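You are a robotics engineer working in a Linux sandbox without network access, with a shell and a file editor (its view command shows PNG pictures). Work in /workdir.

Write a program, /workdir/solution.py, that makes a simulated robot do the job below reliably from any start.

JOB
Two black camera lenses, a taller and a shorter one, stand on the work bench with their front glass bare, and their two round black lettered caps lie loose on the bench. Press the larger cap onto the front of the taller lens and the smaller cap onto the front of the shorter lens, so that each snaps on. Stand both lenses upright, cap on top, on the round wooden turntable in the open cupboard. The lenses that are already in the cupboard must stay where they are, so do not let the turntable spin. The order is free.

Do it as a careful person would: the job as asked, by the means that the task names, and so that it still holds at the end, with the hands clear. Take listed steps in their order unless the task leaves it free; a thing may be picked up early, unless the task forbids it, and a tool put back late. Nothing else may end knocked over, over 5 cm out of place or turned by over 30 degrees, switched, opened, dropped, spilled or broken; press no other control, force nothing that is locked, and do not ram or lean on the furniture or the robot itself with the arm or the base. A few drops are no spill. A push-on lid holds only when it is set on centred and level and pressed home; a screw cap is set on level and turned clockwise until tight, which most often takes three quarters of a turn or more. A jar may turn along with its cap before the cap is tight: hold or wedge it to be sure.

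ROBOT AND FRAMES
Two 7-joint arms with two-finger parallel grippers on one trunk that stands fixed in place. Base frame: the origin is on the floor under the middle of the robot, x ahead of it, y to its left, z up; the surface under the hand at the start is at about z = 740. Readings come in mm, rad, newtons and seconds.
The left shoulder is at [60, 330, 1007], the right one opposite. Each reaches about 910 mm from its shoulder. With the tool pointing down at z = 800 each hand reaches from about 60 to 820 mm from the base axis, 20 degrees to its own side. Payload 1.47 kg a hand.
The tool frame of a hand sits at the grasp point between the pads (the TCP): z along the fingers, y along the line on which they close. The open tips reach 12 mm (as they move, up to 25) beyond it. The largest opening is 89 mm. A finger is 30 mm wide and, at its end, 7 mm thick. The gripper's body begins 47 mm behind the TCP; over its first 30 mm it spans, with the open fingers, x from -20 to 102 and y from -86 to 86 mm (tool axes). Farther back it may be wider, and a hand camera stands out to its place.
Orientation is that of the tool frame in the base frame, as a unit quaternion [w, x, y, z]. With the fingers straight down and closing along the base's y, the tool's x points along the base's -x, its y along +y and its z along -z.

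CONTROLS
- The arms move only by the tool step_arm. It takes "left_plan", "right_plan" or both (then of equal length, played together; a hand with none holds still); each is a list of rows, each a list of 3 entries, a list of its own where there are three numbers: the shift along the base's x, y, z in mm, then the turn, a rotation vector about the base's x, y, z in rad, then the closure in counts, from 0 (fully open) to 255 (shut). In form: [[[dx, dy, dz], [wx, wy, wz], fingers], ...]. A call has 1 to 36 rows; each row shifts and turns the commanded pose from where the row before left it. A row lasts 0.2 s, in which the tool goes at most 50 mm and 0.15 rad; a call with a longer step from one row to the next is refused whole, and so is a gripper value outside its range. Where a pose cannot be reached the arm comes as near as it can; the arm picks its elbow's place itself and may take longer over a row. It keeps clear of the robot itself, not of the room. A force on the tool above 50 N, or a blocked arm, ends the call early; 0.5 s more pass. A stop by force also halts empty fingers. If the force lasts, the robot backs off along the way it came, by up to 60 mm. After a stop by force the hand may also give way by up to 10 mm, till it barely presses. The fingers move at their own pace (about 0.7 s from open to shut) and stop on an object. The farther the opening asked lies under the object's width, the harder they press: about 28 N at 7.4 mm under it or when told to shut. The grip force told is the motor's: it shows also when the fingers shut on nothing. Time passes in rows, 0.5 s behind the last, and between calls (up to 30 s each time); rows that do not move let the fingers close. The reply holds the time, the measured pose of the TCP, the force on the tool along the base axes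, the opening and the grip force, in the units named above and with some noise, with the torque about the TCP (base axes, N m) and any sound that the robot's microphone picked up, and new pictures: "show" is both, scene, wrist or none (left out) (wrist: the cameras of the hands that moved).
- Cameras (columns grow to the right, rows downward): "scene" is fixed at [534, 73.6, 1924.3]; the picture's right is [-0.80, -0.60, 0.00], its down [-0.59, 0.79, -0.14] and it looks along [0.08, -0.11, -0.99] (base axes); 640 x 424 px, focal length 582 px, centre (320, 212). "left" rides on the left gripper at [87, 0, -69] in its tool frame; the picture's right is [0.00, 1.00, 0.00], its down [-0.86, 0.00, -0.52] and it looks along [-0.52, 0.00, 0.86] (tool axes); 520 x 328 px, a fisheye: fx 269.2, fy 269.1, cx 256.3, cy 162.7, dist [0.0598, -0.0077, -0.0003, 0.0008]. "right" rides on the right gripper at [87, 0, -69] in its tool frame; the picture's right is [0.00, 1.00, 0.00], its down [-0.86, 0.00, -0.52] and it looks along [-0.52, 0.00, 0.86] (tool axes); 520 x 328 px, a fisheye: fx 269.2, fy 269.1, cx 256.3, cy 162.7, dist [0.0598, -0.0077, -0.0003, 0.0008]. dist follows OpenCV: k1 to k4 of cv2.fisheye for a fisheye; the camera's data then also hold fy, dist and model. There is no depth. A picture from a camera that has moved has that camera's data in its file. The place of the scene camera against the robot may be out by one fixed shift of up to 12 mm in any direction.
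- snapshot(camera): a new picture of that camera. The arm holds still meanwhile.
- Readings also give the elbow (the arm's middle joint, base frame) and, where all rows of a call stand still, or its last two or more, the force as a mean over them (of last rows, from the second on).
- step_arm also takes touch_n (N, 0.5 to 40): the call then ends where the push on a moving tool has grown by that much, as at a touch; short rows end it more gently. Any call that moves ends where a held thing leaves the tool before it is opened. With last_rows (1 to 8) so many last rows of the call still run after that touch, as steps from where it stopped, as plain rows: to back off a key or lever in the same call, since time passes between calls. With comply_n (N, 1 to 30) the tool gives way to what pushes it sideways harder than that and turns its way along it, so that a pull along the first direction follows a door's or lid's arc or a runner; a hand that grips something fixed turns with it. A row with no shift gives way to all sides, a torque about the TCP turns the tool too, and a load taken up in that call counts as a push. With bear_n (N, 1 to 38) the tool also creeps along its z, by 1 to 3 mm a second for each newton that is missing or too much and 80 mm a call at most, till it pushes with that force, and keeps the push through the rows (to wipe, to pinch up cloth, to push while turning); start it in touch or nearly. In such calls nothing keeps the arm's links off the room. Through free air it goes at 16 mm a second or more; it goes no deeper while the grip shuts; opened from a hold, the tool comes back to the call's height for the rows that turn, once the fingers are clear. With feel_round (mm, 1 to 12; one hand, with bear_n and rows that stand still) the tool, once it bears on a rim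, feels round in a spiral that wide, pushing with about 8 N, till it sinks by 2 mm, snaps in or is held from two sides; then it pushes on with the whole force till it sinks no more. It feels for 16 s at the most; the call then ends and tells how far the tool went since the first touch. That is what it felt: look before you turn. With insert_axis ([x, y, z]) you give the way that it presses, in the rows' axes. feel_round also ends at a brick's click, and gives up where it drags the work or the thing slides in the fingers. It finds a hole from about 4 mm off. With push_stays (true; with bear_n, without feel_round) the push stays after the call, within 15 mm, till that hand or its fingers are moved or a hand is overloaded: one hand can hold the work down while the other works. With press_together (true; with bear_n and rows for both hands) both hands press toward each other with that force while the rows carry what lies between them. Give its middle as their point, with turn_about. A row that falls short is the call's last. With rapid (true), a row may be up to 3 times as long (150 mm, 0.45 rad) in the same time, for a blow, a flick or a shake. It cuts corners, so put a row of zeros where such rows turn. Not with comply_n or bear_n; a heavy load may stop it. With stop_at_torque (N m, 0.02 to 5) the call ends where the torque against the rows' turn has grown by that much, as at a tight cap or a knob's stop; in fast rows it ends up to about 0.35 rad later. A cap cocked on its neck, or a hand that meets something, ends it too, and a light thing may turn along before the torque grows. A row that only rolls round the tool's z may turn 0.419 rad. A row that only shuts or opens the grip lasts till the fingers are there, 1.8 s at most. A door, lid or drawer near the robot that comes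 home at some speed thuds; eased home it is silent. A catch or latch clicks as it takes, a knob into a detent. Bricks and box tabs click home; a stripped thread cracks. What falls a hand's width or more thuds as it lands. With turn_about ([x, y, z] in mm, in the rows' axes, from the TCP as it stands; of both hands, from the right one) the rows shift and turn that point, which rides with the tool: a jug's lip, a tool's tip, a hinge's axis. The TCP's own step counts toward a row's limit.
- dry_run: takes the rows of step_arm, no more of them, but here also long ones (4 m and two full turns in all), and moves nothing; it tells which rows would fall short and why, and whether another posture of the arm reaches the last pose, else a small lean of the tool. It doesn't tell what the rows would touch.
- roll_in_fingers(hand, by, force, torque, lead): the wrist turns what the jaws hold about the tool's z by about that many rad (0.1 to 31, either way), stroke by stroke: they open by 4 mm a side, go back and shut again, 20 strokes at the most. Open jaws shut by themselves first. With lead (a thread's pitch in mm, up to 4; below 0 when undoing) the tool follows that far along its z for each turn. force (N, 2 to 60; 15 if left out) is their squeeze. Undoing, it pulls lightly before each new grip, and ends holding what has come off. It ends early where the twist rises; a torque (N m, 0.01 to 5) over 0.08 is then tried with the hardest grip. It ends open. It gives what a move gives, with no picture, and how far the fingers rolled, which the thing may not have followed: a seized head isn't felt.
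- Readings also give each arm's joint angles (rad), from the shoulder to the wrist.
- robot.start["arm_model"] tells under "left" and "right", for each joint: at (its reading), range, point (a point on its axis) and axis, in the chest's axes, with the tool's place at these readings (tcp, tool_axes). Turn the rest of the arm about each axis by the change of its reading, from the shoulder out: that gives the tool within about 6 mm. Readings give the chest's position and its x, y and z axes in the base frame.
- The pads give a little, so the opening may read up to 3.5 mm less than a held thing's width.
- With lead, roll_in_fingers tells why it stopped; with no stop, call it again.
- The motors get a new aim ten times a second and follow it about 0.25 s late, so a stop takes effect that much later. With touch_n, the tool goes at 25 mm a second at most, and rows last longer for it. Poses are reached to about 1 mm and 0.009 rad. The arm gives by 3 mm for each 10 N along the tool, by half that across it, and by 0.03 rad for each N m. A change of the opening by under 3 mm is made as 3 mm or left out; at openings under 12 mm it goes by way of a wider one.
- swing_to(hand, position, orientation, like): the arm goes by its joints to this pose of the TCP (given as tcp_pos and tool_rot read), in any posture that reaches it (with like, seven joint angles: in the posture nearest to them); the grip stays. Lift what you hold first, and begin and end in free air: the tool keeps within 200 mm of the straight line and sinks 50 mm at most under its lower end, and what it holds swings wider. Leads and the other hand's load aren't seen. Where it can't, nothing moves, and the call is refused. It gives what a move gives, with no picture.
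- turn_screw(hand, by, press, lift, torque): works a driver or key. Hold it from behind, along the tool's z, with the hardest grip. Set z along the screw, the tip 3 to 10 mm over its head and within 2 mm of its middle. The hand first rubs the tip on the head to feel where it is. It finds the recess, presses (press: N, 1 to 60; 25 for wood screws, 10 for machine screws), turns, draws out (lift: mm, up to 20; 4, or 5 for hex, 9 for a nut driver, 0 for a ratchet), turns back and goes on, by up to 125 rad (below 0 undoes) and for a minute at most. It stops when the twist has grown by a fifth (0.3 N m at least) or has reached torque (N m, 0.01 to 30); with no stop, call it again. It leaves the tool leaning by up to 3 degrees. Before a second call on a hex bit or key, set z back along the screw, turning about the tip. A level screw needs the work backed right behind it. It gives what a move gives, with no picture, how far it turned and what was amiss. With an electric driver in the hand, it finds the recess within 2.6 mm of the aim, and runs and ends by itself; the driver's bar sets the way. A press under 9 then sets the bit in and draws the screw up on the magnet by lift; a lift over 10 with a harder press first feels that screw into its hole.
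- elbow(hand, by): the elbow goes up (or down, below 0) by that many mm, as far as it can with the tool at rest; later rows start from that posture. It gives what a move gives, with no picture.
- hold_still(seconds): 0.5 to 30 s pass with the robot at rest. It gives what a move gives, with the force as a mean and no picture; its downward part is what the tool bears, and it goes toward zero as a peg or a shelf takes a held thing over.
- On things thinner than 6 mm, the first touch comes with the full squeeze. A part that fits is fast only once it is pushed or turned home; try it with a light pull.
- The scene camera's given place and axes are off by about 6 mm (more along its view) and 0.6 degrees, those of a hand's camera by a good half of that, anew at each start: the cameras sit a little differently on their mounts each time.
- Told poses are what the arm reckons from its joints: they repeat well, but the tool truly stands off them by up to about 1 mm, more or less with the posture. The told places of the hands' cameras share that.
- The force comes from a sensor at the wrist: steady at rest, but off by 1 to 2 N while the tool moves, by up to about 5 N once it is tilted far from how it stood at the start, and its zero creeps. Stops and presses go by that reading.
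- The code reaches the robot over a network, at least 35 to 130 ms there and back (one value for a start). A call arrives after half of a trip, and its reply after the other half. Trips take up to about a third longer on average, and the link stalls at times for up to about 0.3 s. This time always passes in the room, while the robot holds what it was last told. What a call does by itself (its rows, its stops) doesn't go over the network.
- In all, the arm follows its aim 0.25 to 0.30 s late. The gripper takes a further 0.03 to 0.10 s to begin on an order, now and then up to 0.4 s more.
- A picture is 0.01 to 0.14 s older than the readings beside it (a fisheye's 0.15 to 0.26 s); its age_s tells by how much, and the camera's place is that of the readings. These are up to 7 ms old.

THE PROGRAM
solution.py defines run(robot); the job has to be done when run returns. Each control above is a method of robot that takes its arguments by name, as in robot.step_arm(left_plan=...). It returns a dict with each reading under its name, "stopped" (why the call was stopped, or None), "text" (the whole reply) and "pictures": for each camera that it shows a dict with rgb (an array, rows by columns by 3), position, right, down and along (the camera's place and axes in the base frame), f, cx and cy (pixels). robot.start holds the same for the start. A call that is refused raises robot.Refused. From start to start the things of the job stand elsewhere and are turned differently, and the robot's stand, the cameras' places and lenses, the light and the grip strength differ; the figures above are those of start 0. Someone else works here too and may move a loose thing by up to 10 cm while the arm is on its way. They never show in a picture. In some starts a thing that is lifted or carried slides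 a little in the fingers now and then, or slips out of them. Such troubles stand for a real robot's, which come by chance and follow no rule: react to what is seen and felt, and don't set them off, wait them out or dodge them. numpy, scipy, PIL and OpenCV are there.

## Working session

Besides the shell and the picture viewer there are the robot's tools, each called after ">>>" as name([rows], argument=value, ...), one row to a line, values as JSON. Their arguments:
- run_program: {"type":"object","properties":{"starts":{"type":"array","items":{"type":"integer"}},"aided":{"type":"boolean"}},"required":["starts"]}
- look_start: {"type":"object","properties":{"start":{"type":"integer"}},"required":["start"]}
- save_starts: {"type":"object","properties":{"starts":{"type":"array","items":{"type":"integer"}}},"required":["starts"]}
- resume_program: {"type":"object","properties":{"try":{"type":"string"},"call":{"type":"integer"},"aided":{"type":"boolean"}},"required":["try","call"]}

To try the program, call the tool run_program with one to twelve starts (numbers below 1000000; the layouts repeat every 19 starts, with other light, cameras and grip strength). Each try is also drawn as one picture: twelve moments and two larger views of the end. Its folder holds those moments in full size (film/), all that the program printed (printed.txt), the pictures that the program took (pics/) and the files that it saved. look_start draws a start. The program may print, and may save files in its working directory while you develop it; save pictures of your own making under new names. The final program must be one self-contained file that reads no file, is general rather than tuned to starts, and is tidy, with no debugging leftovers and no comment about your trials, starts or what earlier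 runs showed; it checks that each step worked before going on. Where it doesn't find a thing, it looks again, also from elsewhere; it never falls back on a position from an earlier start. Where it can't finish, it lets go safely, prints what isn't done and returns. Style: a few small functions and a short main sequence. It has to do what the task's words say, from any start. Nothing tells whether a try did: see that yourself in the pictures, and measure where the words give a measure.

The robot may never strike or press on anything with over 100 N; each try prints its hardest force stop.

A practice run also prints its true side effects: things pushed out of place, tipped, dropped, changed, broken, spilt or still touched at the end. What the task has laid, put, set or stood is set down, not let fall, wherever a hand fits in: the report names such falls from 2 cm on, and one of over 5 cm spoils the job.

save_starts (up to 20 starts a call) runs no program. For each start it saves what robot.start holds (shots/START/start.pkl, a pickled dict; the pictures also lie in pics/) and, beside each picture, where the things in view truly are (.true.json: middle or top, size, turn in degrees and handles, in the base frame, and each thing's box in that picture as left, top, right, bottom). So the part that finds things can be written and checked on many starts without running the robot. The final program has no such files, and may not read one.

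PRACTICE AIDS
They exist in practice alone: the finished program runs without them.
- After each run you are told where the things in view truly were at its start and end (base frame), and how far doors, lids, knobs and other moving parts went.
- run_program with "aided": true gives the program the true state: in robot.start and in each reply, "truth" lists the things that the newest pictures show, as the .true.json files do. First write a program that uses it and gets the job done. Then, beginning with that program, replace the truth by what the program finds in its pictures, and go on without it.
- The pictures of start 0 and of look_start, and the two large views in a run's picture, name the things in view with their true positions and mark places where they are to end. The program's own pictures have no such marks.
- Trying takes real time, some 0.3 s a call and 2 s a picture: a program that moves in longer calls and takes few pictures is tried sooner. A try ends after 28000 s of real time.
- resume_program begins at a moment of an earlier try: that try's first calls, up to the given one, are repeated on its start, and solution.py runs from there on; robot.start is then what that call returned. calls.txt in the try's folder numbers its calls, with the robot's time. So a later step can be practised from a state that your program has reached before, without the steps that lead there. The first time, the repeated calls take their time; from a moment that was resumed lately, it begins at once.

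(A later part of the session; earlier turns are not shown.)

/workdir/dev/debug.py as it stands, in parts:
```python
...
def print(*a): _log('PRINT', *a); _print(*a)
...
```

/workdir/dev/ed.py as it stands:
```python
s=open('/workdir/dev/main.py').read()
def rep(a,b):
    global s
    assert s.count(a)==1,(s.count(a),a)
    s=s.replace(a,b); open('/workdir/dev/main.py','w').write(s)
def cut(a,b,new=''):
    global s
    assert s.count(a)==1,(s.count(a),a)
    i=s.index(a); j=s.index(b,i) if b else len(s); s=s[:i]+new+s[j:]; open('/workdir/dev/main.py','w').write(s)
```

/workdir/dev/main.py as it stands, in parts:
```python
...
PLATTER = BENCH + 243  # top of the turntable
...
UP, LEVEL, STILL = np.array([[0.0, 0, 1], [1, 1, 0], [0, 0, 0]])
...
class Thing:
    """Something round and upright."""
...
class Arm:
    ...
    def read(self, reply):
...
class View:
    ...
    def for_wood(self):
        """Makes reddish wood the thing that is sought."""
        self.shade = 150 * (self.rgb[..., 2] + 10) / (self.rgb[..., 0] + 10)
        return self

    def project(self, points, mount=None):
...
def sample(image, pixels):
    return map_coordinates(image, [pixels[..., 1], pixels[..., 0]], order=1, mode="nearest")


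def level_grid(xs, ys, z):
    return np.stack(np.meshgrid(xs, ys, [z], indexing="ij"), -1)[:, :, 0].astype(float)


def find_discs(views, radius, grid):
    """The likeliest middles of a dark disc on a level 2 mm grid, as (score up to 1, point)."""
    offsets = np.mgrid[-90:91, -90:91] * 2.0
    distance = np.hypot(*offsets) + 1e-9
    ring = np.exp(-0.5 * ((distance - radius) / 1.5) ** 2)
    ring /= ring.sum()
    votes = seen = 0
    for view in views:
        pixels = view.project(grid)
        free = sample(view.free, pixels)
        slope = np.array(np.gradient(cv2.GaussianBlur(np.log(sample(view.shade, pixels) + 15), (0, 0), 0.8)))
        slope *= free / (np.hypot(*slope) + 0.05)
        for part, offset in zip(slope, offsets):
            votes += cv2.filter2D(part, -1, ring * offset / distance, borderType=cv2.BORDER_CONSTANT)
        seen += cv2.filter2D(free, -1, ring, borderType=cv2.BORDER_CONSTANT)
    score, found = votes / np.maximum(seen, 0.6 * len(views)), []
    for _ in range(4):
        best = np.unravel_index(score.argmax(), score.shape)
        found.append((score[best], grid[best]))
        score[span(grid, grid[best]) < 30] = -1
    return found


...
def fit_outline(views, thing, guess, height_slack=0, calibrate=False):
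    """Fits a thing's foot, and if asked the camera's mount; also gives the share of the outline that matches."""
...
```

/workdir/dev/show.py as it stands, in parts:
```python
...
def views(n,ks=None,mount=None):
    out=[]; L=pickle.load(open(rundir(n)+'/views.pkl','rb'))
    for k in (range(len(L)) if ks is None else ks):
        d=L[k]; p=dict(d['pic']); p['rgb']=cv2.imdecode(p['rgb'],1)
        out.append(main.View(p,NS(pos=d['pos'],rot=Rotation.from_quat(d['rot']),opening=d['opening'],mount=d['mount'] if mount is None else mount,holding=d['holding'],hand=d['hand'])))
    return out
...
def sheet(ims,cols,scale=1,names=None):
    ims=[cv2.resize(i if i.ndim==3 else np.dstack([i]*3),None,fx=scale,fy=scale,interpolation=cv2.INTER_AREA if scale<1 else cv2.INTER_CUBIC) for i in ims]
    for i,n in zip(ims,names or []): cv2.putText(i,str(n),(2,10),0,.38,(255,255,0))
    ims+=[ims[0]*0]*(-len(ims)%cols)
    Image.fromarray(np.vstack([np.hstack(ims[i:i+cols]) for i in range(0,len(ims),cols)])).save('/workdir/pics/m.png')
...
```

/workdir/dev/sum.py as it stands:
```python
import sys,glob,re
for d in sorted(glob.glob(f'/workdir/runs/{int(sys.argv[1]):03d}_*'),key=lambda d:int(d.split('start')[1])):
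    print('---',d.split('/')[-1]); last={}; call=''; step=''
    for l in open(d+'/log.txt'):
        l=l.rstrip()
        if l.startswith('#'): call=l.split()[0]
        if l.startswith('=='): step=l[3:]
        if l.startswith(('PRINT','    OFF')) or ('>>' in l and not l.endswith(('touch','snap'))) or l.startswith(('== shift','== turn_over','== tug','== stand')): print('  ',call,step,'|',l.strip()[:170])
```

>>> run_program(starts=[11,12,14,4,5,9,10,15,17,2], aided=true)

```text
start 11: the program ran to its end; ended at 311 s after 184 calls; force stops 0; side effects: none; picture: runs/015_start11/film.png
truly, at the start (base frame, mm): ultra-wide lens middle [530.0, -20.0, 771.0], turned -90.0 degrees; wide-angle lens middle [530.0, 120.0, 792.0], turned -90.0 degrees; turntable platter top [991.0, 1.0, 983.0], turned -90.0 degrees; cupboard wing latch middle [540.0, -345.0, 1172.0], turned to 90.0 degrees (shut 0.0, open 90.0); right cupboard door middle [646.0, -255.0, 990.0], turned to 128.0 degrees (shut 0.0, open 128.0); wide-angle lens focus ring middle [530.0, 120.0, 804.0], turned to 0.0 degrees (shut 0.0, open 120.0)
truly, at the end (base frame, mm): ultra-wide lens middle [871.0, -11.0, 1014.0], turned -71.0 degrees; wide-angle lens middle [905.0, 85.0, 1035.0], turned -80.0 degrees; cupboard wing latch middle [540.0, -345.0, 1172.0], turned to 90.0 degrees (shut 0.0, open 90.0); left cupboard door middle [773.0, 389.0, 990.0], turned to 0.0 degrees (shut 0.0, open 125.0); right cupboard door middle [646.0, -255.0, 990.0], turned to 128.0 degrees (shut 0.0, open 128.0); clear uv filter middle [545.0, 445.0, 743.0], turned -80.0 degrees
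truly, parts that move: cupboard wing latch turns from 0 (shut) to 90 (open) degrees: 90 at the start, 90 to 90 on the way, 90 at the end; right cupboard door turns from 0 (shut) to 128 (open) degrees: 128 at the start, 128 to 128 on the way, 128 at the end; wide-angle lens focus ring turns from 0 (shut) to 120 (open) degrees: 0 at the start, 0 to 0.4 on the way, 0.4 at the end; ultra-wide lens focus ring turns from 0 (shut) to 120 (open) degrees: 0 at the start, 0 to 0.5 on the way, 0.5 at the end; ultra-wide lens aperture ring turns from 0 (shut) to 51 (open) degrees: 0 at the start, 0 to 0 on the way, 0 at the end; red card case lid turns from 0 (shut) to 125 (open) degrees: -0 at the start, -0 to -0 on the way, -0 at the end; left cupboard door turns from 0 (shut) to 125 (open) degrees: 0 at the start, 0 to 0 on the way, 0 at the end; reportage lens focus ring turns from 0 (shut) to 120 (open) degrees: 0 at the start, 0 to 0 on the way, 0 at the end

start 12: the program ran to its end; ended at 253 s after 150 calls; force stops 0; side effects: none; picture: runs/015_start12/film.png
truly, at the start (base frame, mm): ultra-wide lens middle [530.0, -70.0, 771.0], turned -90.0 degrees; wide-angle lens middle [530.0, 70.0, 792.0], turned -90.0 degrees; turntable platter top [991.0, -49.0, 983.0], turned -90.0 degrees; cupboard wing latch middle [540.0, -395.0, 1172.0], turned to 90.0 degrees (shut 0.0, open 90.0)
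truly, at the end (base frame, mm): ultra-wide lens middle [874.0, -64.0, 1014.0], turned -75.0 degrees; wide-angle lens middle [909.0, 33.0, 1035.0], turned -81.0 degrees; cupboard wing latch middle [540.0, -395.0, 1172.0], turned to 90.0 degrees (shut 0.0, open 90.0); left cupboard door middle [773.0, 339.0, 990.0], turned to 0.0 degrees (shut 0.0, open 125.0); clear uv filter middle [545.0, 395.0, 743.0], turned -80.0 degrees; right cupboard door middle [646.0, -305.0, 990.0], turned to 128.0 degrees (shut 0.0, open 128.0)
truly, parts that move: cupboard wing latch turns from 0 (shut) to 90 (open) degrees: 90 at the start, 90 to 90 on the way, 90 at the end; right cupboard door turns from 0 (shut) to 128 (open) degrees: 128 at the start, 128 to 128 on the way, 128 at the end; wide-angle lens focus ring turns from 0 (shut) to 120 (open) degrees: 0 at the start, 0 to 0.1 on the way, 0.1 at the end; ultra-wide lens focus ring turns from 0 (shut) to 120 (open) degrees: 0 at the start, 0 to 0 on the way, 0 at the end; left cupboard door turns from 0 (shut) to 125 (open) degrees: 0 at the start, 0 to 0 on the way, 0 at the end; ultra-wide lens aperture ring turns from 0 (shut) to 51 (open) degrees: 0 at the start, 0 to 0 on the way, 0 at the end; reportage lens focus switch slides from 0 (shut) to 5 (open) mm: 0 at the start, 0 to 0 on the way, 0 at the end; reportage lens focus ring turns from 0 (shut) to 120 (open) degrees: 0 at the start, 0 to 0 on the way, 0 at the end

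start 14: the program ran to its end; ended at 315 s after 182 calls; force stops 0; side effects: none; picture: runs/015_start14/film.png
truly, at the start (base frame, mm): ultra-wide lens middle [530.0, -70.0, 771.0], turned -90.0 degrees; wide-angle lens middle [530.0, 70.0, 792.0], turned -90.0 degrees; turntable platter top [991.0, -49.0, 983.0], turned -90.0 degrees; cupboard wing latch middle [540.0, -395.0, 1172.0], turned to 90.0 degrees (shut 0.0, open 90.0); right cupboard door middle [646.0, -305.0, 990.0], turned to 128.0 degrees (shut 0.0, open 128.0)
truly, at the end (base frame, mm): ultra-wide lens middle [871.0, -62.0, 1014.0], turned -75.0 degrees; wide-angle lens middle [910.0, 33.0, 1035.0], turned -81.0 degrees; cupboard wing latch middle [540.0, -395.0, 1172.0], turned to 90.0 degrees (shut 0.0, open 90.0); left cupboard door middle [773.0, 339.0, 990.0], turned to 0.0 degrees (shut 0.0, open 125.0); clear uv filter middle [545.0, 395.0, 743.0], turned -80.0 degrees; right cupboard door middle [646.0, -305.0, 990.0], turned to 128.0 degrees (shut 0.0, open 128.0)
truly, parts that move: cupboard wing latch turns from 0 (shut) to 90 (open) degrees: 90 at the start, 90 to 90 on the way, 90 at the end; right cupboard door turns from 0 (shut) to 128 (open) degrees: 128 at the start, 128 to 128 on the way, 128 at the end; wide-angle lens focus ring turns from 0 (shut) to 120 (open) degrees: 0 at the start, 0 to 0 on the way, 0 at the end; ultra-wide lens focus ring turns from 0 (shut) to 120 (open) degrees: 0 at the start, 0 to 0.2 on the way, 0.2 at the end; left cupboard door turns from 0 (shut) to 125 (open) degrees: 0 at the start, 0 to 0 on the way, 0 at the end; reportage lens focus ring turns from 0 (shut) to 120 (open) degrees: 0 at the start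, 0 to 0 on the way, 0 at the end; reportage lens focus switch slides from 0 (shut) to 5 (open) mm: 0 at the start, 0 to 0 on the way, 0 at the end; portrait lens focus ring turns from 0 (shut) to 120 (open) degrees: 0 at the start, 0 to 0 on the way, 0 at the end

start 4: the program ran to its end; ended at 397 s after 258 calls; force stops 0; side effects: lens/cap tipped; picture: runs/015_start4/film.png
truly, at the start (base frame, mm): ultra-wide lens middle [530.0, -20.0, 771.0], turned -90.0 degrees; wide-angle lens middle [530.0, 120.0, 792.0], turned -90.0 degrees; turntable platter top [991.0, 1.0, 983.0], turned -90.0 degrees; cupboard wing latch middle [540.0, -345.0, 1172.0], turned to 90.0 degrees (shut 0.0, open 90.0); right cupboard door middle [646.0, -255.0, 990.0], turned to 128.0 degrees (shut 0.0, open 128.0)
truly, at the end (base frame, mm): ultra-wide lens middle [530.0, -20.0, 771.0], turned -90.0 degrees; wide-angle lens middle [906.0, 85.0, 1035.0], turned -82.0 degrees; turntable platter top [991.0, 1.0, 983.0], turned -90.0 degrees; cupboard wing latch middle [540.0, -345.0, 1172.0], turned to 90.0 degrees (shut 0.0, open 90.0); ultra-wide lens focus ring middle [530.0, -20.0, 787.0], turned to 0.0 degrees (shut 0.0, open 120.0); ultra-wide lens front cap middle [554.0, 15.0, 771.0], turned -24.0 degrees; ultra-wide lens aperture ring middle [530.0, -20.0, 760.0], turned to 0.0 degrees (shut 0.0, open 51.0); rear lens cap middle [530.0, -20.0, 747.0], turned -90.0 degrees; left cupboard door middle [773.0, 389.0, 990.0], turned to 0.0 degrees (shut 0.0, open 125.0); right cupboard door middle [646.0, -255.0, 990.0], turned to 128.0 degrees (shut 0.0, open 128.0); clear uv filter middle [545.0, 445.0, 743.0], turned -80.0 degrees
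truly, parts that move: cupboard wing latch turns from 0 (shut) to 90 (open) degrees: 90 at the start, 90 to 90 on the way, 90 at the end; right cupboard door turns from 0 (shut) to 128 (open) degrees: 128 at the start, 128 to 128 on the way, 128 at the end; wide-angle lens focus ring turns from 0 (shut) to 120 (open) degrees: 0 at the start, 0 to 0 on the way, 0 at the end; ultra-wide lens focus ring turns from 0 (shut) to 120 (open) degrees: 0 at the start, 0 to 0 on the way, 0 at the end; ultra-wide lens aperture ring turns from 0 (shut) to 51 (open) degrees: 0 at the start, 0 to 0 on the way, 0 at the end; left cupboard door turns from 0 (shut) to 125 (open) degrees: 0 at the start, 0 to 0 on the way, 0 at the end; reportage lens focus ring turns from 0 (shut) to 120 (open) degrees: 0 at the start, 0 to 0 on the way, 0 at the end; reportage lens focus switch slides from 0 (shut) to 5 (open) mm: 0 at the start, 0 to 0 on the way, 0 at the end
cap_lens: the smaller cap has slipped out of the fingers
cap_lens: the smaller cap is not to be seen
cap_lens: the smaller cap is not to be seen
cap_lens: the smaller cap is not to be seen
cap_lens: the smaller cap is not to be seen
Not done: the smaller cap is not on the shorter lens.
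Not done: the shorter lens is not on the turntable.

start 5: the program ran to its end; ended at 252 s after 150 calls; force stops 0; side effects: none; picture: runs/015_start5/film.png
truly, at the start (base frame, mm): ultra-wide lens middle [530.0, -20.0, 771.0], turned -90.0 degrees; wide-angle lens middle [530.0, 120.0, 792.0], turned -90.0 degrees; turntable platter top [991.0, 1.0, 983.0], turned -90.0 degrees; cupboard wing latch middle [540.0, -345.0, 1172.0], turned to 90.0 degrees (shut 0.0, open 90.0)
truly, at the end (base frame, mm): ultra-wide lens middle [895.0, -18.0, 1014.0], turned -69.0 degrees; wide-angle lens middle [931.0, 78.0, 1035.0], turned -80.0 degrees; cupboard wing latch middle [540.0, -345.0, 1172.0], turned to 90.0 degrees (shut 0.0, open 90.0); left cupboard door middle [773.0, 389.0, 990.0], turned to 0.0 degrees (shut 0.0, open 125.0); right cupboard door middle [646.0, -255.0, 990.0], turned to 128.0 degrees (shut 0.0, open 128.0); clear uv filter middle [545.0, 445.0, 743.0], turned -80.0 degrees
truly, parts that move: cupboard wing latch turns from 0 (shut) to 90 (open) degrees: 90 at the start, 90 to 90 on the way, 90 at the end; right cupboard door turns from 0 (shut) to 128 (open) degrees: 128 at the start, 128 to 128 on the way, 128 at the end; wide-angle lens focus ring turns from 0 (shut) to 120 (open) degrees: 0 at the start, 0 to 0.5 on the way, 0.5 at the end; ultra-wide lens focus ring turns from 0 (shut) to 120 (open) degrees: 0 at the start, 0 to 0.7 on the way, 0.6 at the end; left cupboard door turns from 0 (shut) to 125 (open) degrees: 0 at the start, 0 to 0 on the way, 0 at the end; portrait lens focus ring turns from 0 (shut) to 120 (open) degrees: 0 at the start, 0 to 0 on the way, 0 at the end; reportage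 lens focus switch slides from 0 (shut) to 5 (open) mm: 0 at the start, 0 to 0 on the way, 0 at the end; reportage lens focus ring turns from 0 (shut) to 120 (open) degrees: 0 at the start, 0 to 0 on the way, 0 at the end

start 9: the program ran to its end; ended at 267 s after 155 calls; force stops 0; side effects: none; picture: runs/015_start9/film.png
truly, at the start (base frame, mm): ultra-wide lens middle [530.0, -20.0, 771.0], turned -90.0 degrees; wide-angle lens middle [530.0, 120.0, 792.0], turned -90.0 degrees; turntable platter top [991.0, 1.0, 983.0], turned -90.0 degrees; cupboard wing latch middle [540.0, -345.0, 1172.0], turned to 90.0 degrees (shut 0.0, open 90.0); right cupboard door middle [646.0, -255.0, 990.0], turned to 128.0 degrees (shut 0.0, open 128.0); wide-angle lens focus ring middle [530.0, 120.0, 804.0], turned to 0.0 degrees (shut 0.0, open 120.0)
truly, at the end (base frame, mm): ultra-wide lens middle [873.0, -11.0, 1014.0], turned -76.0 degrees; wide-angle lens middle [908.0, 85.0, 1035.0], turned -82.0 degrees; cupboard wing latch middle [540.0, -345.0, 1172.0], turned to 90.0 degrees (shut 0.0, open 90.0); left cupboard door middle [773.0, 389.0, 990.0], turned to 0.0 degrees (shut 0.0, open 125.0); right cupboard door middle [646.0, -255.0, 990.0], turned to 128.0 degrees (shut 0.0, open 128.0); clear uv filter middle [545.0, 445.0, 743.0], turned -80.0 degrees
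truly, parts that move: cupboard wing latch turns from 0 (shut) to 90 (open) degrees: 90 at the start, 90 to 90 on the way, 90 at the end; right cupboard door turns from 0 (shut) to 128 (open) degrees: 128 at the start, 128 to 128 on the way, 128 at the end; wide-angle lens focus ring turns from 0 (shut) to 120 (open) degrees: 0 at the start, 0 to 0 on the way, 0 at the end; ultra-wide lens focus ring turns from 0 (shut) to 120 (open) degrees: 0 at the start, 0 to 0 on the way, 0 at the end; ultra-wide lens aperture ring turns from 0 (shut) to 51 (open) degrees: 0 at the start, 0 to 0 on the way, 0 at the end; left cupboard door turns from 0 (shut) to 125 (open) degrees: 0 at the start, 0 to 0 on the way, 0 at the end; reportage lens focus ring turns from 0 (shut) to 120 (open) degrees: 0 at the start, 0 to 0 on the way, 0 at the end; portrait lens focus ring turns from 0 (shut) to 120 (open) degrees: 0 at the start, 0 to 0 on the way, 0 at the end

start 10: the program ran to its end; ended at 254 s after 149 calls; force stops 0; side effects: none; picture: runs/015_start10/film.png
truly, at the start (base frame, mm): ultra-wide lens middle [530.0, -20.0, 771.0], turned -90.0 degrees; wide-angle lens middle [530.0, 120.0, 792.0], turned -90.0 degrees; turntable platter top [991.0, 1.0, 983.0], turned -90.0 degrees; cupboard wing latch middle [540.0, -345.0, 1172.0], turned to 90.0 degrees (shut 0.0, open 90.0); right cupboard door middle [646.0, -255.0, 990.0], turned to 128.0 degrees (shut 0.0, open 128.0); wide-angle lens focus ring middle [530.0, 120.0, 804.0], turned to 0.0 degrees (shut 0.0, open 120.0)
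truly, at the end (base frame, mm): ultra-wide lens middle [871.0, -12.0, 1014.0], turned -70.0 degrees; wide-angle lens middle [907.0, 84.0, 1035.0], turned -80.0 degrees; cupboard wing latch middle [540.0, -345.0, 1172.0], turned to 90.0 degrees (shut 0.0, open 90.0); left cupboard door middle [773.0, 389.0, 990.0], turned to 0.0 degrees (shut 0.0, open 125.0); right cupboard door middle [646.0, -255.0, 990.0], turned to 128.0 degrees (shut 0.0, open 128.0); clear uv filter middle [545.0, 445.0, 743.0], turned -80.0 degrees
truly, parts that move: cupboard wing latch turns from 0 (shut) to 90 (open) degrees: 90 at the start, 90 to 90 on the way, 90 at the end; right cupboard door turns from 0 (shut) to 128 (open) degrees: 128 at the start, 128 to 128 on the way, 128 at the end; wide-angle lens focus ring turns from 0 (shut) to 120 (open) degrees: 0 at the start, 0 to 0.3 on the way, 0.3 at the end; ultra-wide lens focus ring turns from 0 (shut) to 120 (open) degrees: 0 at the start, 0 to 0.3 on the way, 0.3 at the end; ultra-wide lens aperture ring turns from 0 (shut) to 51 (open) degrees: 0 at the start, 0 to 0 on the way, 0 at the end; left cupboard door turns from 0 (shut) to 125 (open) degrees: 0 at the start, 0 to 0 on the way, 0 at the end; reportage lens focus ring turns from 0 (shut) to 120 (open) degrees: 0 at the start, 0 to 0 on the way, 0 at the end; reportage lens focus switch slides from 0 (shut) to 5 (open) mm: 0 at the start, 0 to 0 on the way, 0 at the end

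start 15: the program ran to its end; ended at 255 s after 151 calls; force stops 0; side effects: none; picture: runs/015_start15/film.png
truly, at the start (base frame, mm): ultra-wide lens middle [530.0, -20.0, 771.0], turned -90.0 degrees; wide-angle lens middle [496.0, 123.0, 792.0], turned -82.0 degrees; turntable platter top [991.0, 1.0, 983.0], turned -90.0 degrees; cupboard wing latch middle [540.0, -345.0, 1172.0], turned to 90.0 degrees (shut 0.0, open 90.0); wide-angle lens focus ring middle [496.0, 123.0, 804.0], turned to 0.0 degrees (shut 0.0, open 120.0); wide-angle lens front cap middle [368.0, 80.0, 744.0], turned -90.0 degrees
truly, at the end (base frame, mm): ultra-wide lens middle [874.0, -12.0, 1014.0], turned -75.0 degrees; wide-angle lens middle [909.0, 84.0, 1035.0], turned -73.0 degrees; cupboard wing latch middle [540.0, -345.0, 1172.0], turned to 90.0 degrees (shut 0.0, open 90.0); left cupboard door middle [773.0, 389.0, 990.0], turned to 0.0 degrees (shut 0.0, open 125.0); right cupboard door middle [646.0, -255.0, 990.0], turned to 128.0 degrees (shut 0.0, open 128.0); clear uv filter middle [545.0, 445.0, 743.0], turned -80.0 degrees
truly, parts that move: cupboard wing latch turns from 0 (shut) to 90 (open) degrees: 90 at the start, 90 to 90 on the way, 90 at the end; wide-angle lens focus ring turns from 0 (shut) to 120 (open) degrees: 0 at the start, 0 to 0 on the way, 0 at the end; right cupboard door turns from 0 (shut) to 128 (open) degrees: 128 at the start, 128 to 128 on the way, 128 at the end; ultra-wide lens focus ring turns from 0 (shut) to 120 (open) degrees: 0 at the start, 0 to 0 on the way, 0 at the end; ultra-wide lens aperture ring turns from 0 (shut) to 51 (open) degrees: 0 at the start, 0 to 0 on the way, 0 at the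 end; left cupboard door turns from 0 (shut) to 125 (open) degrees: 0 at the start, 0 to 0 on the way, 0 at the end; reportage lens focus ring turns from 0 (shut) to 120 (open) degrees: 0 at the start, 0 to 0 on the way, 0 at the end; reportage lens focus switch slides from 0 (shut) to 5 (open) mm: 0 at the start, 0 to 0 on the way, 0 at the end

start 17: the program ran to its end; ended at 249 s after 150 calls; force stops 0; side effects: none; picture: runs/015_start17/film.png
truly, at the start (base frame, mm): ultra-wide lens middle [530.0, -70.0, 771.0], turned -90.0 degrees; wide-angle lens middle [530.0, 70.0, 792.0], turned -90.0 degrees; turntable platter top [991.0, -49.0, 983.0], turned -90.0 degrees; cupboard wing latch middle [540.0, -395.0, 1172.0], turned to 90.0 degrees (shut 0.0, open 90.0); right cupboard door middle [646.0, -305.0, 990.0], turned to 128.0 degrees (shut 0.0, open 128.0); wide-angle lens focus ring middle [530.0, 70.0, 804.0], turned to 0.0 degrees (shut 0.0, open 120.0)
truly, at the end (base frame, mm): ultra-wide lens middle [870.0, -63.0, 1014.0], turned -73.0 degrees; wide-angle lens middle [907.0, 31.0, 1035.0], turned -81.0 degrees; cupboard wing latch middle [540.0, -395.0, 1172.0], turned to 90.0 degrees (shut 0.0, open 90.0); left cupboard door middle [773.0, 339.0, 990.0], turned to 0.0 degrees (shut 0.0, open 125.0); clear uv filter middle [545.0, 395.0, 743.0], turned -80.0 degrees; right cupboard door middle [646.0, -305.0, 990.0], turned to 128.0 degrees (shut 0.0, open 128.0)
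truly, parts that move: cupboard wing latch turns from 0 (shut) to 90 (open) degrees: 90 at the start, 90 to 90 on the way, 90 at the end; right cupboard door turns from 0 (shut) to 128 (open) degrees: 128 at the start, 128 to 128 on the way, 128 at the end; wide-angle lens focus ring turns from 0 (shut) to 120 (open) degrees: 0 at the start, 0 to 0.1 on the way, 0.1 at the end; ultra-wide lens focus ring turns from 0 (shut) to 120 (open) degrees: 0 at the start, 0 to 0 on the way, 0 at the end; left cupboard door turns from 0 (shut) to 125 (open) degrees: 0 at the start, 0 to 0 on the way, 0 at the end; ultra-wide lens aperture ring turns from 0 (shut) to 51 (open) degrees: 0 at the start, 0 to 0 on the way, 0 at the end; reportage lens focus ring turns from 0 (shut) to 120 (open) degrees: 0 at the start, 0 to 0 on the way, 0 at the end; reportage lens focus switch slides from 0 (shut) to 5 (open) mm: 0 at the start, 0 to 0 on the way, 0 at the end

start 2: the program ran to its end; ended at 160 s after 81 calls; force stops 0; side effects: none; picture: runs/015_start2/film.png
truly, at the start (base frame, mm): ultra-wide lens middle [530.0, -20.0, 771.0], turned -90.0 degrees; wide-angle lens middle [628.0, 131.0, 792.0], turned -166.0 degrees; turntable platter top [991.0, 1.0, 983.0], turned -90.0 degrees; cupboard wing latch middle [540.0, -345.0, 1172.0], turned to 90.0 degrees (shut 0.0, open 90.0); right cupboard door middle [646.0, -255.0, 990.0], turned to 128.0 degrees (shut 0.0, open 128.0)
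truly, at the end (base frame, mm): 
truly, parts that move: cupboard wing latch turns from 0 (shut) to 90 (open) degrees: 90 at the start, 90 to 90 on the way, 90 at the end; right cupboard door turns from 0 (shut) to 128 (open) degrees: 128 at the start, 128 to 128 on the way, 128 at the end; wide-angle lens focus ring turns from 0 (shut) to 120 (open) degrees: 0 at the start, 0 to 0 on the way, 0 at the end; ultra-wide lens focus ring turns from 0 (shut) to 120 (open) degrees: 0 at the start, 0 to 0 on the way, 0 at the end; ultra-wide lens aperture ring turns from 0 (shut) to 51 (open) degrees: 0 at the start, 0 to 0 on the way, 0 at the end; left cupboard door turns from 0 (shut) to 125 (open) degrees: 0 at the start, 0 to 0 on the way, 0 at the end; reportage lens focus switch slides from 0 (shut) to 5 (open) mm: 0 at the start, 0 to 0 on the way, 0 at the end; reportage lens focus ring turns from 0 (shut) to 120 (open) degrees: 0 at the start, 0 to 0 on the way, 0 at the end
calibrate: the views of the shorter lens do not agree
calibrate: the views of the shorter lens do not agree
calibrate: the views of the shorter lens do not agree
calibrate: the views of the shorter lens do not agree
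calibrate: the views of the shorter lens do not agree
Not done: the larger cap is not on the taller lens.
Not done: the taller lens is not on the turntable.
Not done: the smaller cap is not on the shorter lens.
Not done: the shorter lens is not on the turntable.
```

```bash
cd /workdir; cp dev/main.py dev/main_v3.py; python3 dev/sum.py 15 | grep -v 'Not done\|not to be seen\|do not agree'; grep -B1 'fit turnt' runs/015_start5/log.txt; grep MOUNT runs/015_start5/log.txt; grep -A3 MOUNT runs/015_start2/log.txt | head -4;  grep -B7 -A3 'left the tool' runs/015_start4/log.txt | cut -c1-110; grep ' T ultra' runs/015_start4/log.txt; python3 dev/show.py 3 0.8 15s5:18,19 15s2:5 15s4:17,18,19
```

```text
--- 015_start2
--- 015_start4
   #74 lay_cap  shorter lens | >> stopped in row 6 (left hand): the held thing left the tool; the commanded pose is now the measured one
   #74 lay_cap  shorter lens | PRINT cap_lens: the smaller cap has slipped out of the fingers
   #181 turn_over  smaller cap | == turn_over  smaller cap
   #181 shift  taller lens | == shift  taller lens
--- 015_start5
--- 015_start9
--- 015_start10
--- 015_start11
   #29 shift  taller lens | == shift  taller lens
--- 015_start12
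--- 015_start14
   #29 shift  taller lens | == shift  taller lens
--- 015_start15
--- 015_start17
    discs 170 0.22@978,6 0.20@1008,0 0.19@954,66 0.15@916,136
    fit turntable [0, 1] [986.7   6.7 983. ] d [8.7 0.7 0. ] match 0.70  
--
    discs 170 0.22@1004,-6 0.21@976,6 0.18@954,58 0.15@924,54
    fit turntable [18, 19] [1012.4   -7.8  983. ] d [ 8.4 -1.8  0. ] match 0.44  
    fit taller lens [2, 3, 4, 5, 6, 7] [529.7 119.8 740. ] d [-0.1 -3.   0. ] match 0.80 ('MOUNT', array([ 1.1, -3. , -0.1]), array([ 4. , -3.1, -3. ]), np.float64(-0.58)) 
    fit shorter lens [2, 3, 4, 5, 6, 7] [528.5 -19.5 740. ] d [-2.8 -0.1  0. ] match 0.66 ('MOUNT', array([-2. ,  1.8, -4.3]), array([ 0.9, -3. , -0.9]), np.float64(-0.21)) 
    fit shorter lens [5] [528.4 -19.4 740. ] d [-0.1  0.1  0. ] match 0.60  
    fit shorter lens [6] [530.6 -20.9 740. ] d [ 2.1 -1.3  0. ] match 0.55  
PRINT calibrate: the views of the shorter lens do not agree
    >> touch
#71 121.1 step_ l [ 396.7 -101.4  761. ] F [0.0, 0.2, 0.2] M [-0.03, 0.0, 0.0] op 88.8 0.1 q [0.72, 0.56, 0.2,
#72 122.7 step_ l [ 396.7 -101.5  761.2] F [-0.4, -0.1, 0.8] M [-0.02, -0.05, 0.0] op 64.0 27.6 q [0.72, 0.56,
== lay_cap  shorter lens
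    roll 0 room 40
#73 124.2 step_ l [ 395.7 -101.1  831.9] F [0.1, 0.0, 0.3] M [-0.01, 0.02, 0.0] op 64.0 27.7 q [0.7, 0.42, 0.2
#74 125.8 step_ l [479.9  16.1 838.9] F [0.0, -0.1, 0.2] M [-0.01, 0.0, 0.0] op 52.9 0.0 q [0.51, 0.34, 0.14, 
    >> stopped in row 6 (left hand): the held thing left the tool; the commanded pose is now the measured one
PRINT cap_lens: the smaller cap has slipped out of the fingers
== let_go 
#75 127.5 step_ l [480.2  16.2 838.8] F [0.0, -0.1, 0.1] M [0.01, 0.0, 0.0] op 88.8 0.1 q [0.51, 0.34, 0.14, 2
    T ultra-wide lens [530.0, -20.0, 771.0] 0
    T ultra-wide lens front cap [398.0, -100.0, 744.0] 0
    T ultra-wide lens front cap [554.0, 15.0, 771.0] 80
```

View /workdir/pics/m.png

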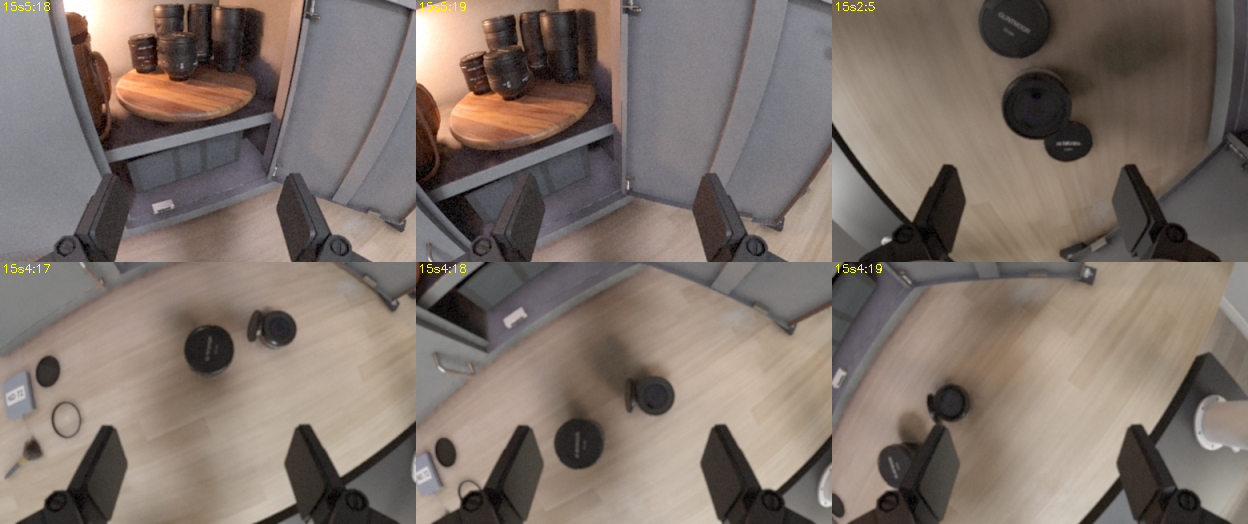

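```bash
cd /workdir && cat > dev/slide.py <<'E'
import sys,glob,re
for n in sys.argv[1:]:
  for d in sorted(glob.glob(f'/workdir/runs/{int(n):03d}_*'),key=lambda d:int(d.split('start')[1])):
    L=open(d+'/log.txt').read().split('\n'); out=[]; t=0
    for i,l in enumerate(L):
        if l.startswith('== shelve'): t='taller' in l
        if 'inhand' in l and ' lens ' in l: out.append('gate %s m%s'%(l.split('d [')[1].split(']')[0].split()[-1],l.split('match ')[1][:4]))
        if l.endswith('>> touch'):
            k=L[i-1] if L[i-1].startswith('#') else L[i-2]
            m=re.search(r'\[([^\]]*)\]',k); z=float(m[1].split()[2])
            if z>1000: out.append('slid %.1f |'%(z-(1048 if t else 1026)))
    print(d.split('/')[-1],*out)
E
python3 dev/slide.py 14 15; grep -B12 '== turn_over' runs/015_start4/log.txt | grep -v '^#' | cut -c1-120
```

```text
014_start0 gate -0.3 m0.63 gate -1.8 m0.41 slid 0.3 | gate 1.7 m0.68 gate -0.3 m0.50 slid 3.0 |
014_start2 gate -0.5 m0.57 gate -1.1 m0.52 slid 0.0 | gate -1.1 m0.75 gate 0.6 m0.67 slid 0.5 |
014_start3 gate 1.2 m0.67 gate -0.2 m0.53 slid 0.1 | gate -0.3 m0.72 gate 1.3 m0.54 slid 0.8 |
014_start6 gate 0.9 m0.73 gate -4.6 m0.62 slid 6.7 | gate -1.1 m0.77 gate 1.1 m0.60 slid 1.4 |
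014_start7 gate -0.9 m0.74 gate -0.5 m0.59 slid 0.8 | gate -0.3 m0.69 gate -0.6 m0.66 slid 0.5 |
014_start8 gate 0.7 m0.71 gate 1.3 m0.57 slid -0.1 | gate -0.2 m0.76 gate 1.5 m0.51 slid 0.4 |
014_start11
014_start12
014_start13 gate -0.7 m0.80 gate -0.2 m0.53 slid -0.2 | gate -0.9 m0.79 gate -0.7 m0.72 slid 0.9 |
014_start14 gate -4.5 m0.75 gate -5. m0.56 slid 3.7 | gate -1.1 m0.88 gate -1. m0.76 slid -0.4 |
014_start16 gate -0.7 m0.73 gate -0.8 m0.51 slid -0.5 | gate -0.5 m0.74 gate 1.1 m0.50 slid 0.0 |
014_start18 gate 1. m0.73 gate 0.3 m0.61 slid 0.0 | gate -0.8 m0.76 gate 1.1 m0.62 slid 0.9 |
015_start2
015_start4 gate -0.2 m0.54 slid 0.0 |
015_start5 gate -1.8 m0.66 slid 1.0 | gate 0.5 m0.45 slid 3.8 |
015_start9 gate -5.1 m0.46 slid 0.4 | gate -0.7 m0.55 slid 0.3 |
015_start10 gate -5.1 m0.59 slid 5.0 | gate 1. m0.59 slid 1.9 |
015_start11 gate -6.3 m0.57 slid 5.7 | gate -0.9 m0.62 slid 2.6 |
015_start12 gate -6.1 m0.45 slid -0.1 | gate -2. m0.50 slid 0.8 |
015_start14 gate -0.8 m0.57 slid -0.3 | gate -1.8 m0.71 slid 4.0 |
015_start15 gate -0.2 m0.62 slid 0.5 | gate -1.2 m0.71 slid 0.4 |
015_start17 gate -0.9 m0.53 slid 0.3 | gate 0.3 m0.57 slid 0.4 |
    discs 38.6 0.61@530,116 0.37@530,-44 0.25@546,-18 0.24@516,82
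    discs 34.4 0.55@530,-22 0.37@530,114 0.31@552,92 0.30@560,-26
    discs 32.2 0.41@544,-12 0.40@532,124 0.40@556,-40 0.35@592,90
    fit taller lens [59, 60, 61] [530.1 119.  740. ] d [0.1 3.  0. ] match 0.88  
    fit shorter lens [59, 60, 61] [530.2 -21.4 740. ] d [0.2 0.6 0. ] match 0.71  
    fit smaller cap [59, 60, 61] [591.4  88.7 740. ] d [-0.6 -1.3  0. ] match 0.41  
    letter 3.6 [592.   90.  746.5] [59, 60, 61]
    letter 5.7 [530.2 -21.4 803. ] [59, 60, 61]
== turn_over  smaller cap
```

```bash
cd /workdir && cat > dev/stat.py <<'E'
import sys,glob,re,numpy as np
R={}
rad={'taller lens':'38.6','shorter lens':'34.4','larger cap':'37.2','smaller cap':'32.2'}
for n in sys.argv[1:]:
  for d in glob.glob(f'/workdir/runs/{int(n):03d}_*'):
    D={}; tag=d.split('/')[-1].replace('_start','s').lstrip('0')
    for l in open(d+'/log.txt'):
        if l.startswith('    discs'): w=l.split(); D[w[1]]=[[float(x) for x in re.split('[@,]',c)] for c in w[2:]]
        m=re.match(r' +fit (\w+ \w+) \[([\d, ]+)\] \[([^\]]*)\].*match ([\d.]+)',l)
        if m and m[1] in rad:
            k=m[2].split(', '); p=[float(x) for x in m[3].split()]
            if len(k)==3:
                s=min(D[rad[m[1]]],key=lambda c:np.hypot(c[1]-p[0],c[2]-p[1]))[0]
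                R.setdefault((m[1],'survey'),[]).append((float(m[4]),s,tag+':'+k[0]))
            elif len(k)==1: R.setdefault((m[1],'hand' if 'inhand' in l else 'shelf' if p[2]>900 else 'close'),[]).append((float(m[4]),tag+':'+k[0]))
for k in sorted(R): print(*k,len(R[k]),'med',np.median([r[0] for r in R[k]]),*[' '.join(map(str,r))+' |' for r in sorted(R[k])[:6]])
E
mv dev/stat.py dev/stats.py; python3 dev/stats.py 14 15
cat > /tmp/a.py <<'E'
import sys,re,glob; sys.path.insert(0,'dev')
from show import *
from main import *
import main
def yt(s): s%=19; return 51 if s in(7,8,16,18) else -49 if s in (12,14,17) else 1
T=Thing("turntable", [(165, 0), (170, -5), (170, -12), (167, -21)])
for d in sorted(glob.glob('runs/01[45]*')):
    n,s=re.findall(r'(\d+)_start(\d+)',d)[0]
    for m in re.finditer(r'fit turntable \[(\d+), (\d+)\]',open(d+'/log.txt').read()):
        V=[v.for_wood() for v in views(f'{n}s{s}',[int(m[1]),int(m[2])])]
        grid = level_grid(np.arange(700, 1200, 2), np.arange(-400, 400, 2), PLATTER - 8); tr=np.array([991,yt(int(s)),983])
        out=[]
        for sc,p in find_discs(V,170,grid):
            f,_,mt=fit_outline(V,T,p+8*UP); out.append('%.2f/%.2f(%d,%d)'%(sc,mt,*(f-tr)[:2].round()))
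        print(n,s,m[1],*out[:3])
E
python3 /tmp/a.py | awk 'NR%2==0'
```

```text
larger cap close 20 med 0.92 0.67 14s11:12 | 0.72 14s3:12 | 0.75 14s16:12 | 0.77 15s11:12 | 0.83 14s8:11 | 0.86 14s6:11 |
larger cap hand 20 med 0.76 0.19 14s11:13 | 0.57 14s18:12 | 0.68 14s14:13 | 0.69 14s0:12 | 0.7 14s16:13 | 0.71 14s3:13 |
larger cap survey 92 med 1.0 0.66 0.67 14s11:8 | 0.69 0.75 14s11:8 | 0.72 0.64 14s7:8 | 0.73 0.63 14s16:8 | 0.74 0.68 15s14:8 | 0.76 0.6 14s13:2 |
shorter lens close 70 med 0.895 0.45 14s2:6 | 0.49 15s2:24 | 0.51 14s2:5 | 0.52 15s2:18 | 0.53 14s2:11 | 0.53 15s2:12 |
shorter lens hand 28 med 0.675 0.45 15s5:30 | 0.5 14s0:34 | 0.5 14s16:36 | 0.5 15s12:30 | 0.51 14s8:34 | 0.54 14s3:45 |
shorter lens shelf 18 med 0.46499999999999997 0.37 15s11:41 | 0.39 14s16:37 | 0.39 14s18:36 | 0.4 14s6:36 | 0.43 14s0:35 | 0.43 14s8:35 |
shorter lens survey 121 med 0.87 0.59 0.53 15s4:50 | 0.71 0.55 15s4:59 | 0.71 0.64 15s4:64 | 0.72 0.63 15s4:35 | 0.72 0.64 15s4:17 | 0.73 0.63 15s4:26 |
smaller cap close 21 med 0.97 0.07 15s4:63 | 0.71 14s16:18 | 0.8 15s5:16 | 0.83 14s8:17 | 0.83 15s4:16 | 0.84 14s13:18 |
smaller cap hand 19 med 0.75 0.17 14s14:28 | 0.69 14s18:18 | 0.7 14s6:18 | 0.72 15s10:17 | 0.72 15s12:17 | 0.73 14s7:19 |
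smaller cap survey 105 med 0.94 0.2 0.36 15s4:67 | 0.26 0.37 15s4:20 | 0.31 0.47 15s4:32 | 0.33 0.47 15s4:70 | 0.34 0.48 15s4:23 | 0.35 0.45 15s4:64 |
taller lens close 114 med 0.77 0.28 14s12:16 | 0.29 14s12:11 | 0.31 14s12:6 | 0.52 14s18:5 | 0.55 14s6:6 | 0.56 14s11:5 |
taller lens hand 29 med 0.59 0.41 14s0:27 | 0.45 15s12:24 | 0.46 15s9:27 | 0.51 14s16:29 | 0.52 14s2:32 | 0.53 14s13:29 |
taller lens shelf 19 med 0.75 0.38 15s11:35 | 0.57 14s6:29 | 0.58 15s14:35 | 0.6 15s12:25 | 0.6 15s17:25 | 0.62 15s5:25 |
taller lens survey 103 med 0.93 0.66 0.71 14s11:8 | 0.71 0.73 14s0:8 | 0.78 0.67 14s3:18 | 0.79 0.66 14s14:18 | 0.79 0.67 14s0:14 | 0.79 0.79 15s9:2 |
014 0 20 0.29/0.58(-1,-1) 0.23/0.40(29,-9) 0.18/0.22(-33,56)
014 12 0 0.28/0.72(-4,3) 0.21/0.55(24,-5) 0.16/0.46(-28,34)
014 13 21 0.31/0.57(1,-2) 0.19/0.32(25,-5) 0.16/0.28(-31,55)
014 14 36 0.29/0.54(0,-4) 0.24/0.40(29,-14) 0.18/0.27(-26,26)
014 16 21 0.25/0.52(-3,-3) 0.19/0.56(-3,-4) 0.17/0.23(-32,189)
014 18 20 0.26/0.54(-1,0) 0.17/0.54(-1,-1) 0.17/0.31(-32,55)
014 2 25 0.29/0.55(-2,-3) 0.22/0.33(27,-9) 0.18/0.26(-35,55)
014 3 30 0.31/0.54(0,-2) 0.20/0.34(27,-10) 0.17/0.20(-36,59)
014 6 20 0.26/0.54(1,-2) 0.24/0.39(29,-4) 0.19/0.31(-27,55)
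014 7 21 0.21/0.53(-2,-2) 0.19/0.27(-18,9) 0.18/0.24(-36,56)
014 8 20 0.28/0.65(0,0) 0.17/0.34(25,-5) 0.17/0.28(-33,58)
015 10 18 0.28/0.59(-1,-2) 0.22/0.32(26,-9) 0.20/0.22(-35,57)
015 11 28 0.26/0.52(-2,-1) 0.19/0.54(-2,-1) 0.17/0.33(-64,51)
015 12 18 0.28/0.56(-2,-4) 0.22/0.33(26,-13) 0.17/0.24(-26,28)
015 14 28 0.29/0.55(-1,-3) 0.22/0.36(27,-13) 0.18/0.26(-27,26)
015 15 18 0.25/0.53(-1,-3) 0.22/0.37(27,-8) 0.19/0.23(-34,57)
015 17 18 0.26/0.53(-3,-4) 0.24/0.33(26,-14) 0.18/0.26(-28,25)
015 4 0 0.30/0.57(5,-5) 0.20/0.44(38,-11) 0.17/0.34(-18,58)
015 5 0 0.22/0.70(-4,6) 0.20/0.68(25,-3) 0.19/0.48(-33,63)
015 9 0 0.29/0.62(3,1) 0.20/0.68(3,0) 0.16/0.42(-31,63)
```

```bash
cd /workdir && python3 - <<'E'
import sys; sys.path.insert(0,'dev')
from ed import *
rep("offsets = np.mgrid[-90:91, -90:91] * 2.0","size = int(0.6 * radius)\n    offsets = np.mgrid[-size:size + 1, -size:size + 1] * 2.0")
rep("((distance - radius) / 1.5) ** 2","(22 * (distance / radius - 1)) ** 2")
E
python3 /tmp/a.py | awk '{print $1,$2,$3,$4,$5}' | paste - - 
```

```text
014 0 0 0.19/0.80(-6,-1) 0.17/0.61(23,-9)	014 0 20 0.19/0.57(-1,-1) 0.17/0.39(28,-10)
014 11 0 0.18/0.69(8,-1) 0.14/0.55(-21,61)	014 12 0 0.18/0.72(-4,3) 0.15/0.54(24,-5)
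014 13 0 0.19/0.79(-1,-3) 0.14/0.55(6,-9)	014 13 21 0.18/0.57(1,-2) 0.14/0.35(26,-10)
014 14 0 0.19/0.78(5,0) 0.17/0.65(36,-6)	014 14 36 0.19/0.54(1,-4) 0.17/0.39(29,-14)
014 16 0 0.16/0.65(2,-2) 0.14/0.54(-25,55)	014 16 21 0.16/0.52(-3,-3) 0.14/0.35(-47,67)
014 18 0 0.17/0.52(2,8) 0.13/0.48(-30,52)	014 18 20 0.17/0.54(-1,0) 0.14/0.31(-40,57)
014 2 0 0.19/0.72(0,-5) 0.17/0.57(29,-12)	014 2 25 0.19/0.55(-2,-3) 0.16/0.33(27,-9)
014 3 0 0.19/0.66(8,-1) 0.13/0.56(38,-7)	014 3 30 0.19/0.54(0,-2) 0.15/0.34(27,-11)
014 6 0 0.18/0.85(0,-6) 0.16/0.79(-1,-5)	014 6 20 0.18/0.54(1,-2) 0.17/0.51(0,-2)
014 7 0 0.15/0.70(3,-2) 0.14/0.27(-36,176)	014 7 21 0.15/0.25(-39,63) 0.13/0.16(-37,178)
014 8 0 0.17/0.64(5,6) 0.14/0.43(-36,55)	014 8 20 0.18/0.65(0,0) 0.13/0.30(-35,62)
015 10 0 0.18/0.64(5,-1) 0.15/0.48(34,-1)	015 10 18 0.18/0.59(-1,-2) 0.16/0.24(-35,57)
015 11 0 0.18/0.68(8,0) 0.13/0.65(8,-1)	015 11 28 0.17/0.52(-2,-1) 0.14/0.34(2,0)
015 12 0 0.18/0.72(-4,3) 0.15/0.54(24,-5)	015 12 18 0.17/0.56(-2,-4) 0.16/0.35(26,-13)
015 14 0 0.19/0.74(5,0) 0.16/0.69(34,-7)	015 14 28 0.19/0.55(-1,-3) 0.17/0.36(27,-13)
015 15 0 0.17/0.73(-2,-3) 0.16/0.57(27,-13)	015 15 18 0.16/0.54(-1,-3) 0.16/0.40(27,-9)
015 17 0 0.18/0.72(1,-2) 0.16/0.72(1,-2)	015 17 18 0.18/0.53(-3,-4) 0.16/0.33(26,-14)
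015 2 0 0.19/0.76(0,-3) 0.17/0.54(30,-8)	015 4 0 0.20/0.56(5,-5) 0.15/0.55(6,-7)
015 4 73 0.18/0.51(-5,-2) 0.16/0.35(25,-13)	015 5 0 0.15/0.70(-4,6) 0.15/0.48(-44,64)
015 5 18 0.15/0.29(-40,56) 0.15/0.44(21,-9)	015 9 0 0.18/0.62(3,1) 0.14/0.68(3,0)
015 9 21 0.17/0.59(0,-1) 0.15/0.22(-32,58)	
```

```bash
cd /workdir
cat > /tmp/b.py <<'E'
import sys,re,glob; sys.path.insert(0,'dev')
from show import *
from main import *
ims=[]
for r,k,y in [('15s5',18,1),('14s7',21,51),('14s6',20,1),('15s11',28,1)]:
    for v in views(r,[k,k+1]):
        v.for_wood(); g=level_grid(np.arange(1150,740,-2),np.arange(y+250,y-250,-2),975); px=v.project(g)
        a=np.clip(sample(v.shade,px)*1.4,0,255).astype('u1'); a=np.dstack([a]*3).copy(); cv2.circle(a,(125,79),85,(0,255,0)); ims.append(a)
sheet(ims,4,1.2)
E
python3 /tmp/b.py
```

```text
(no output)
```

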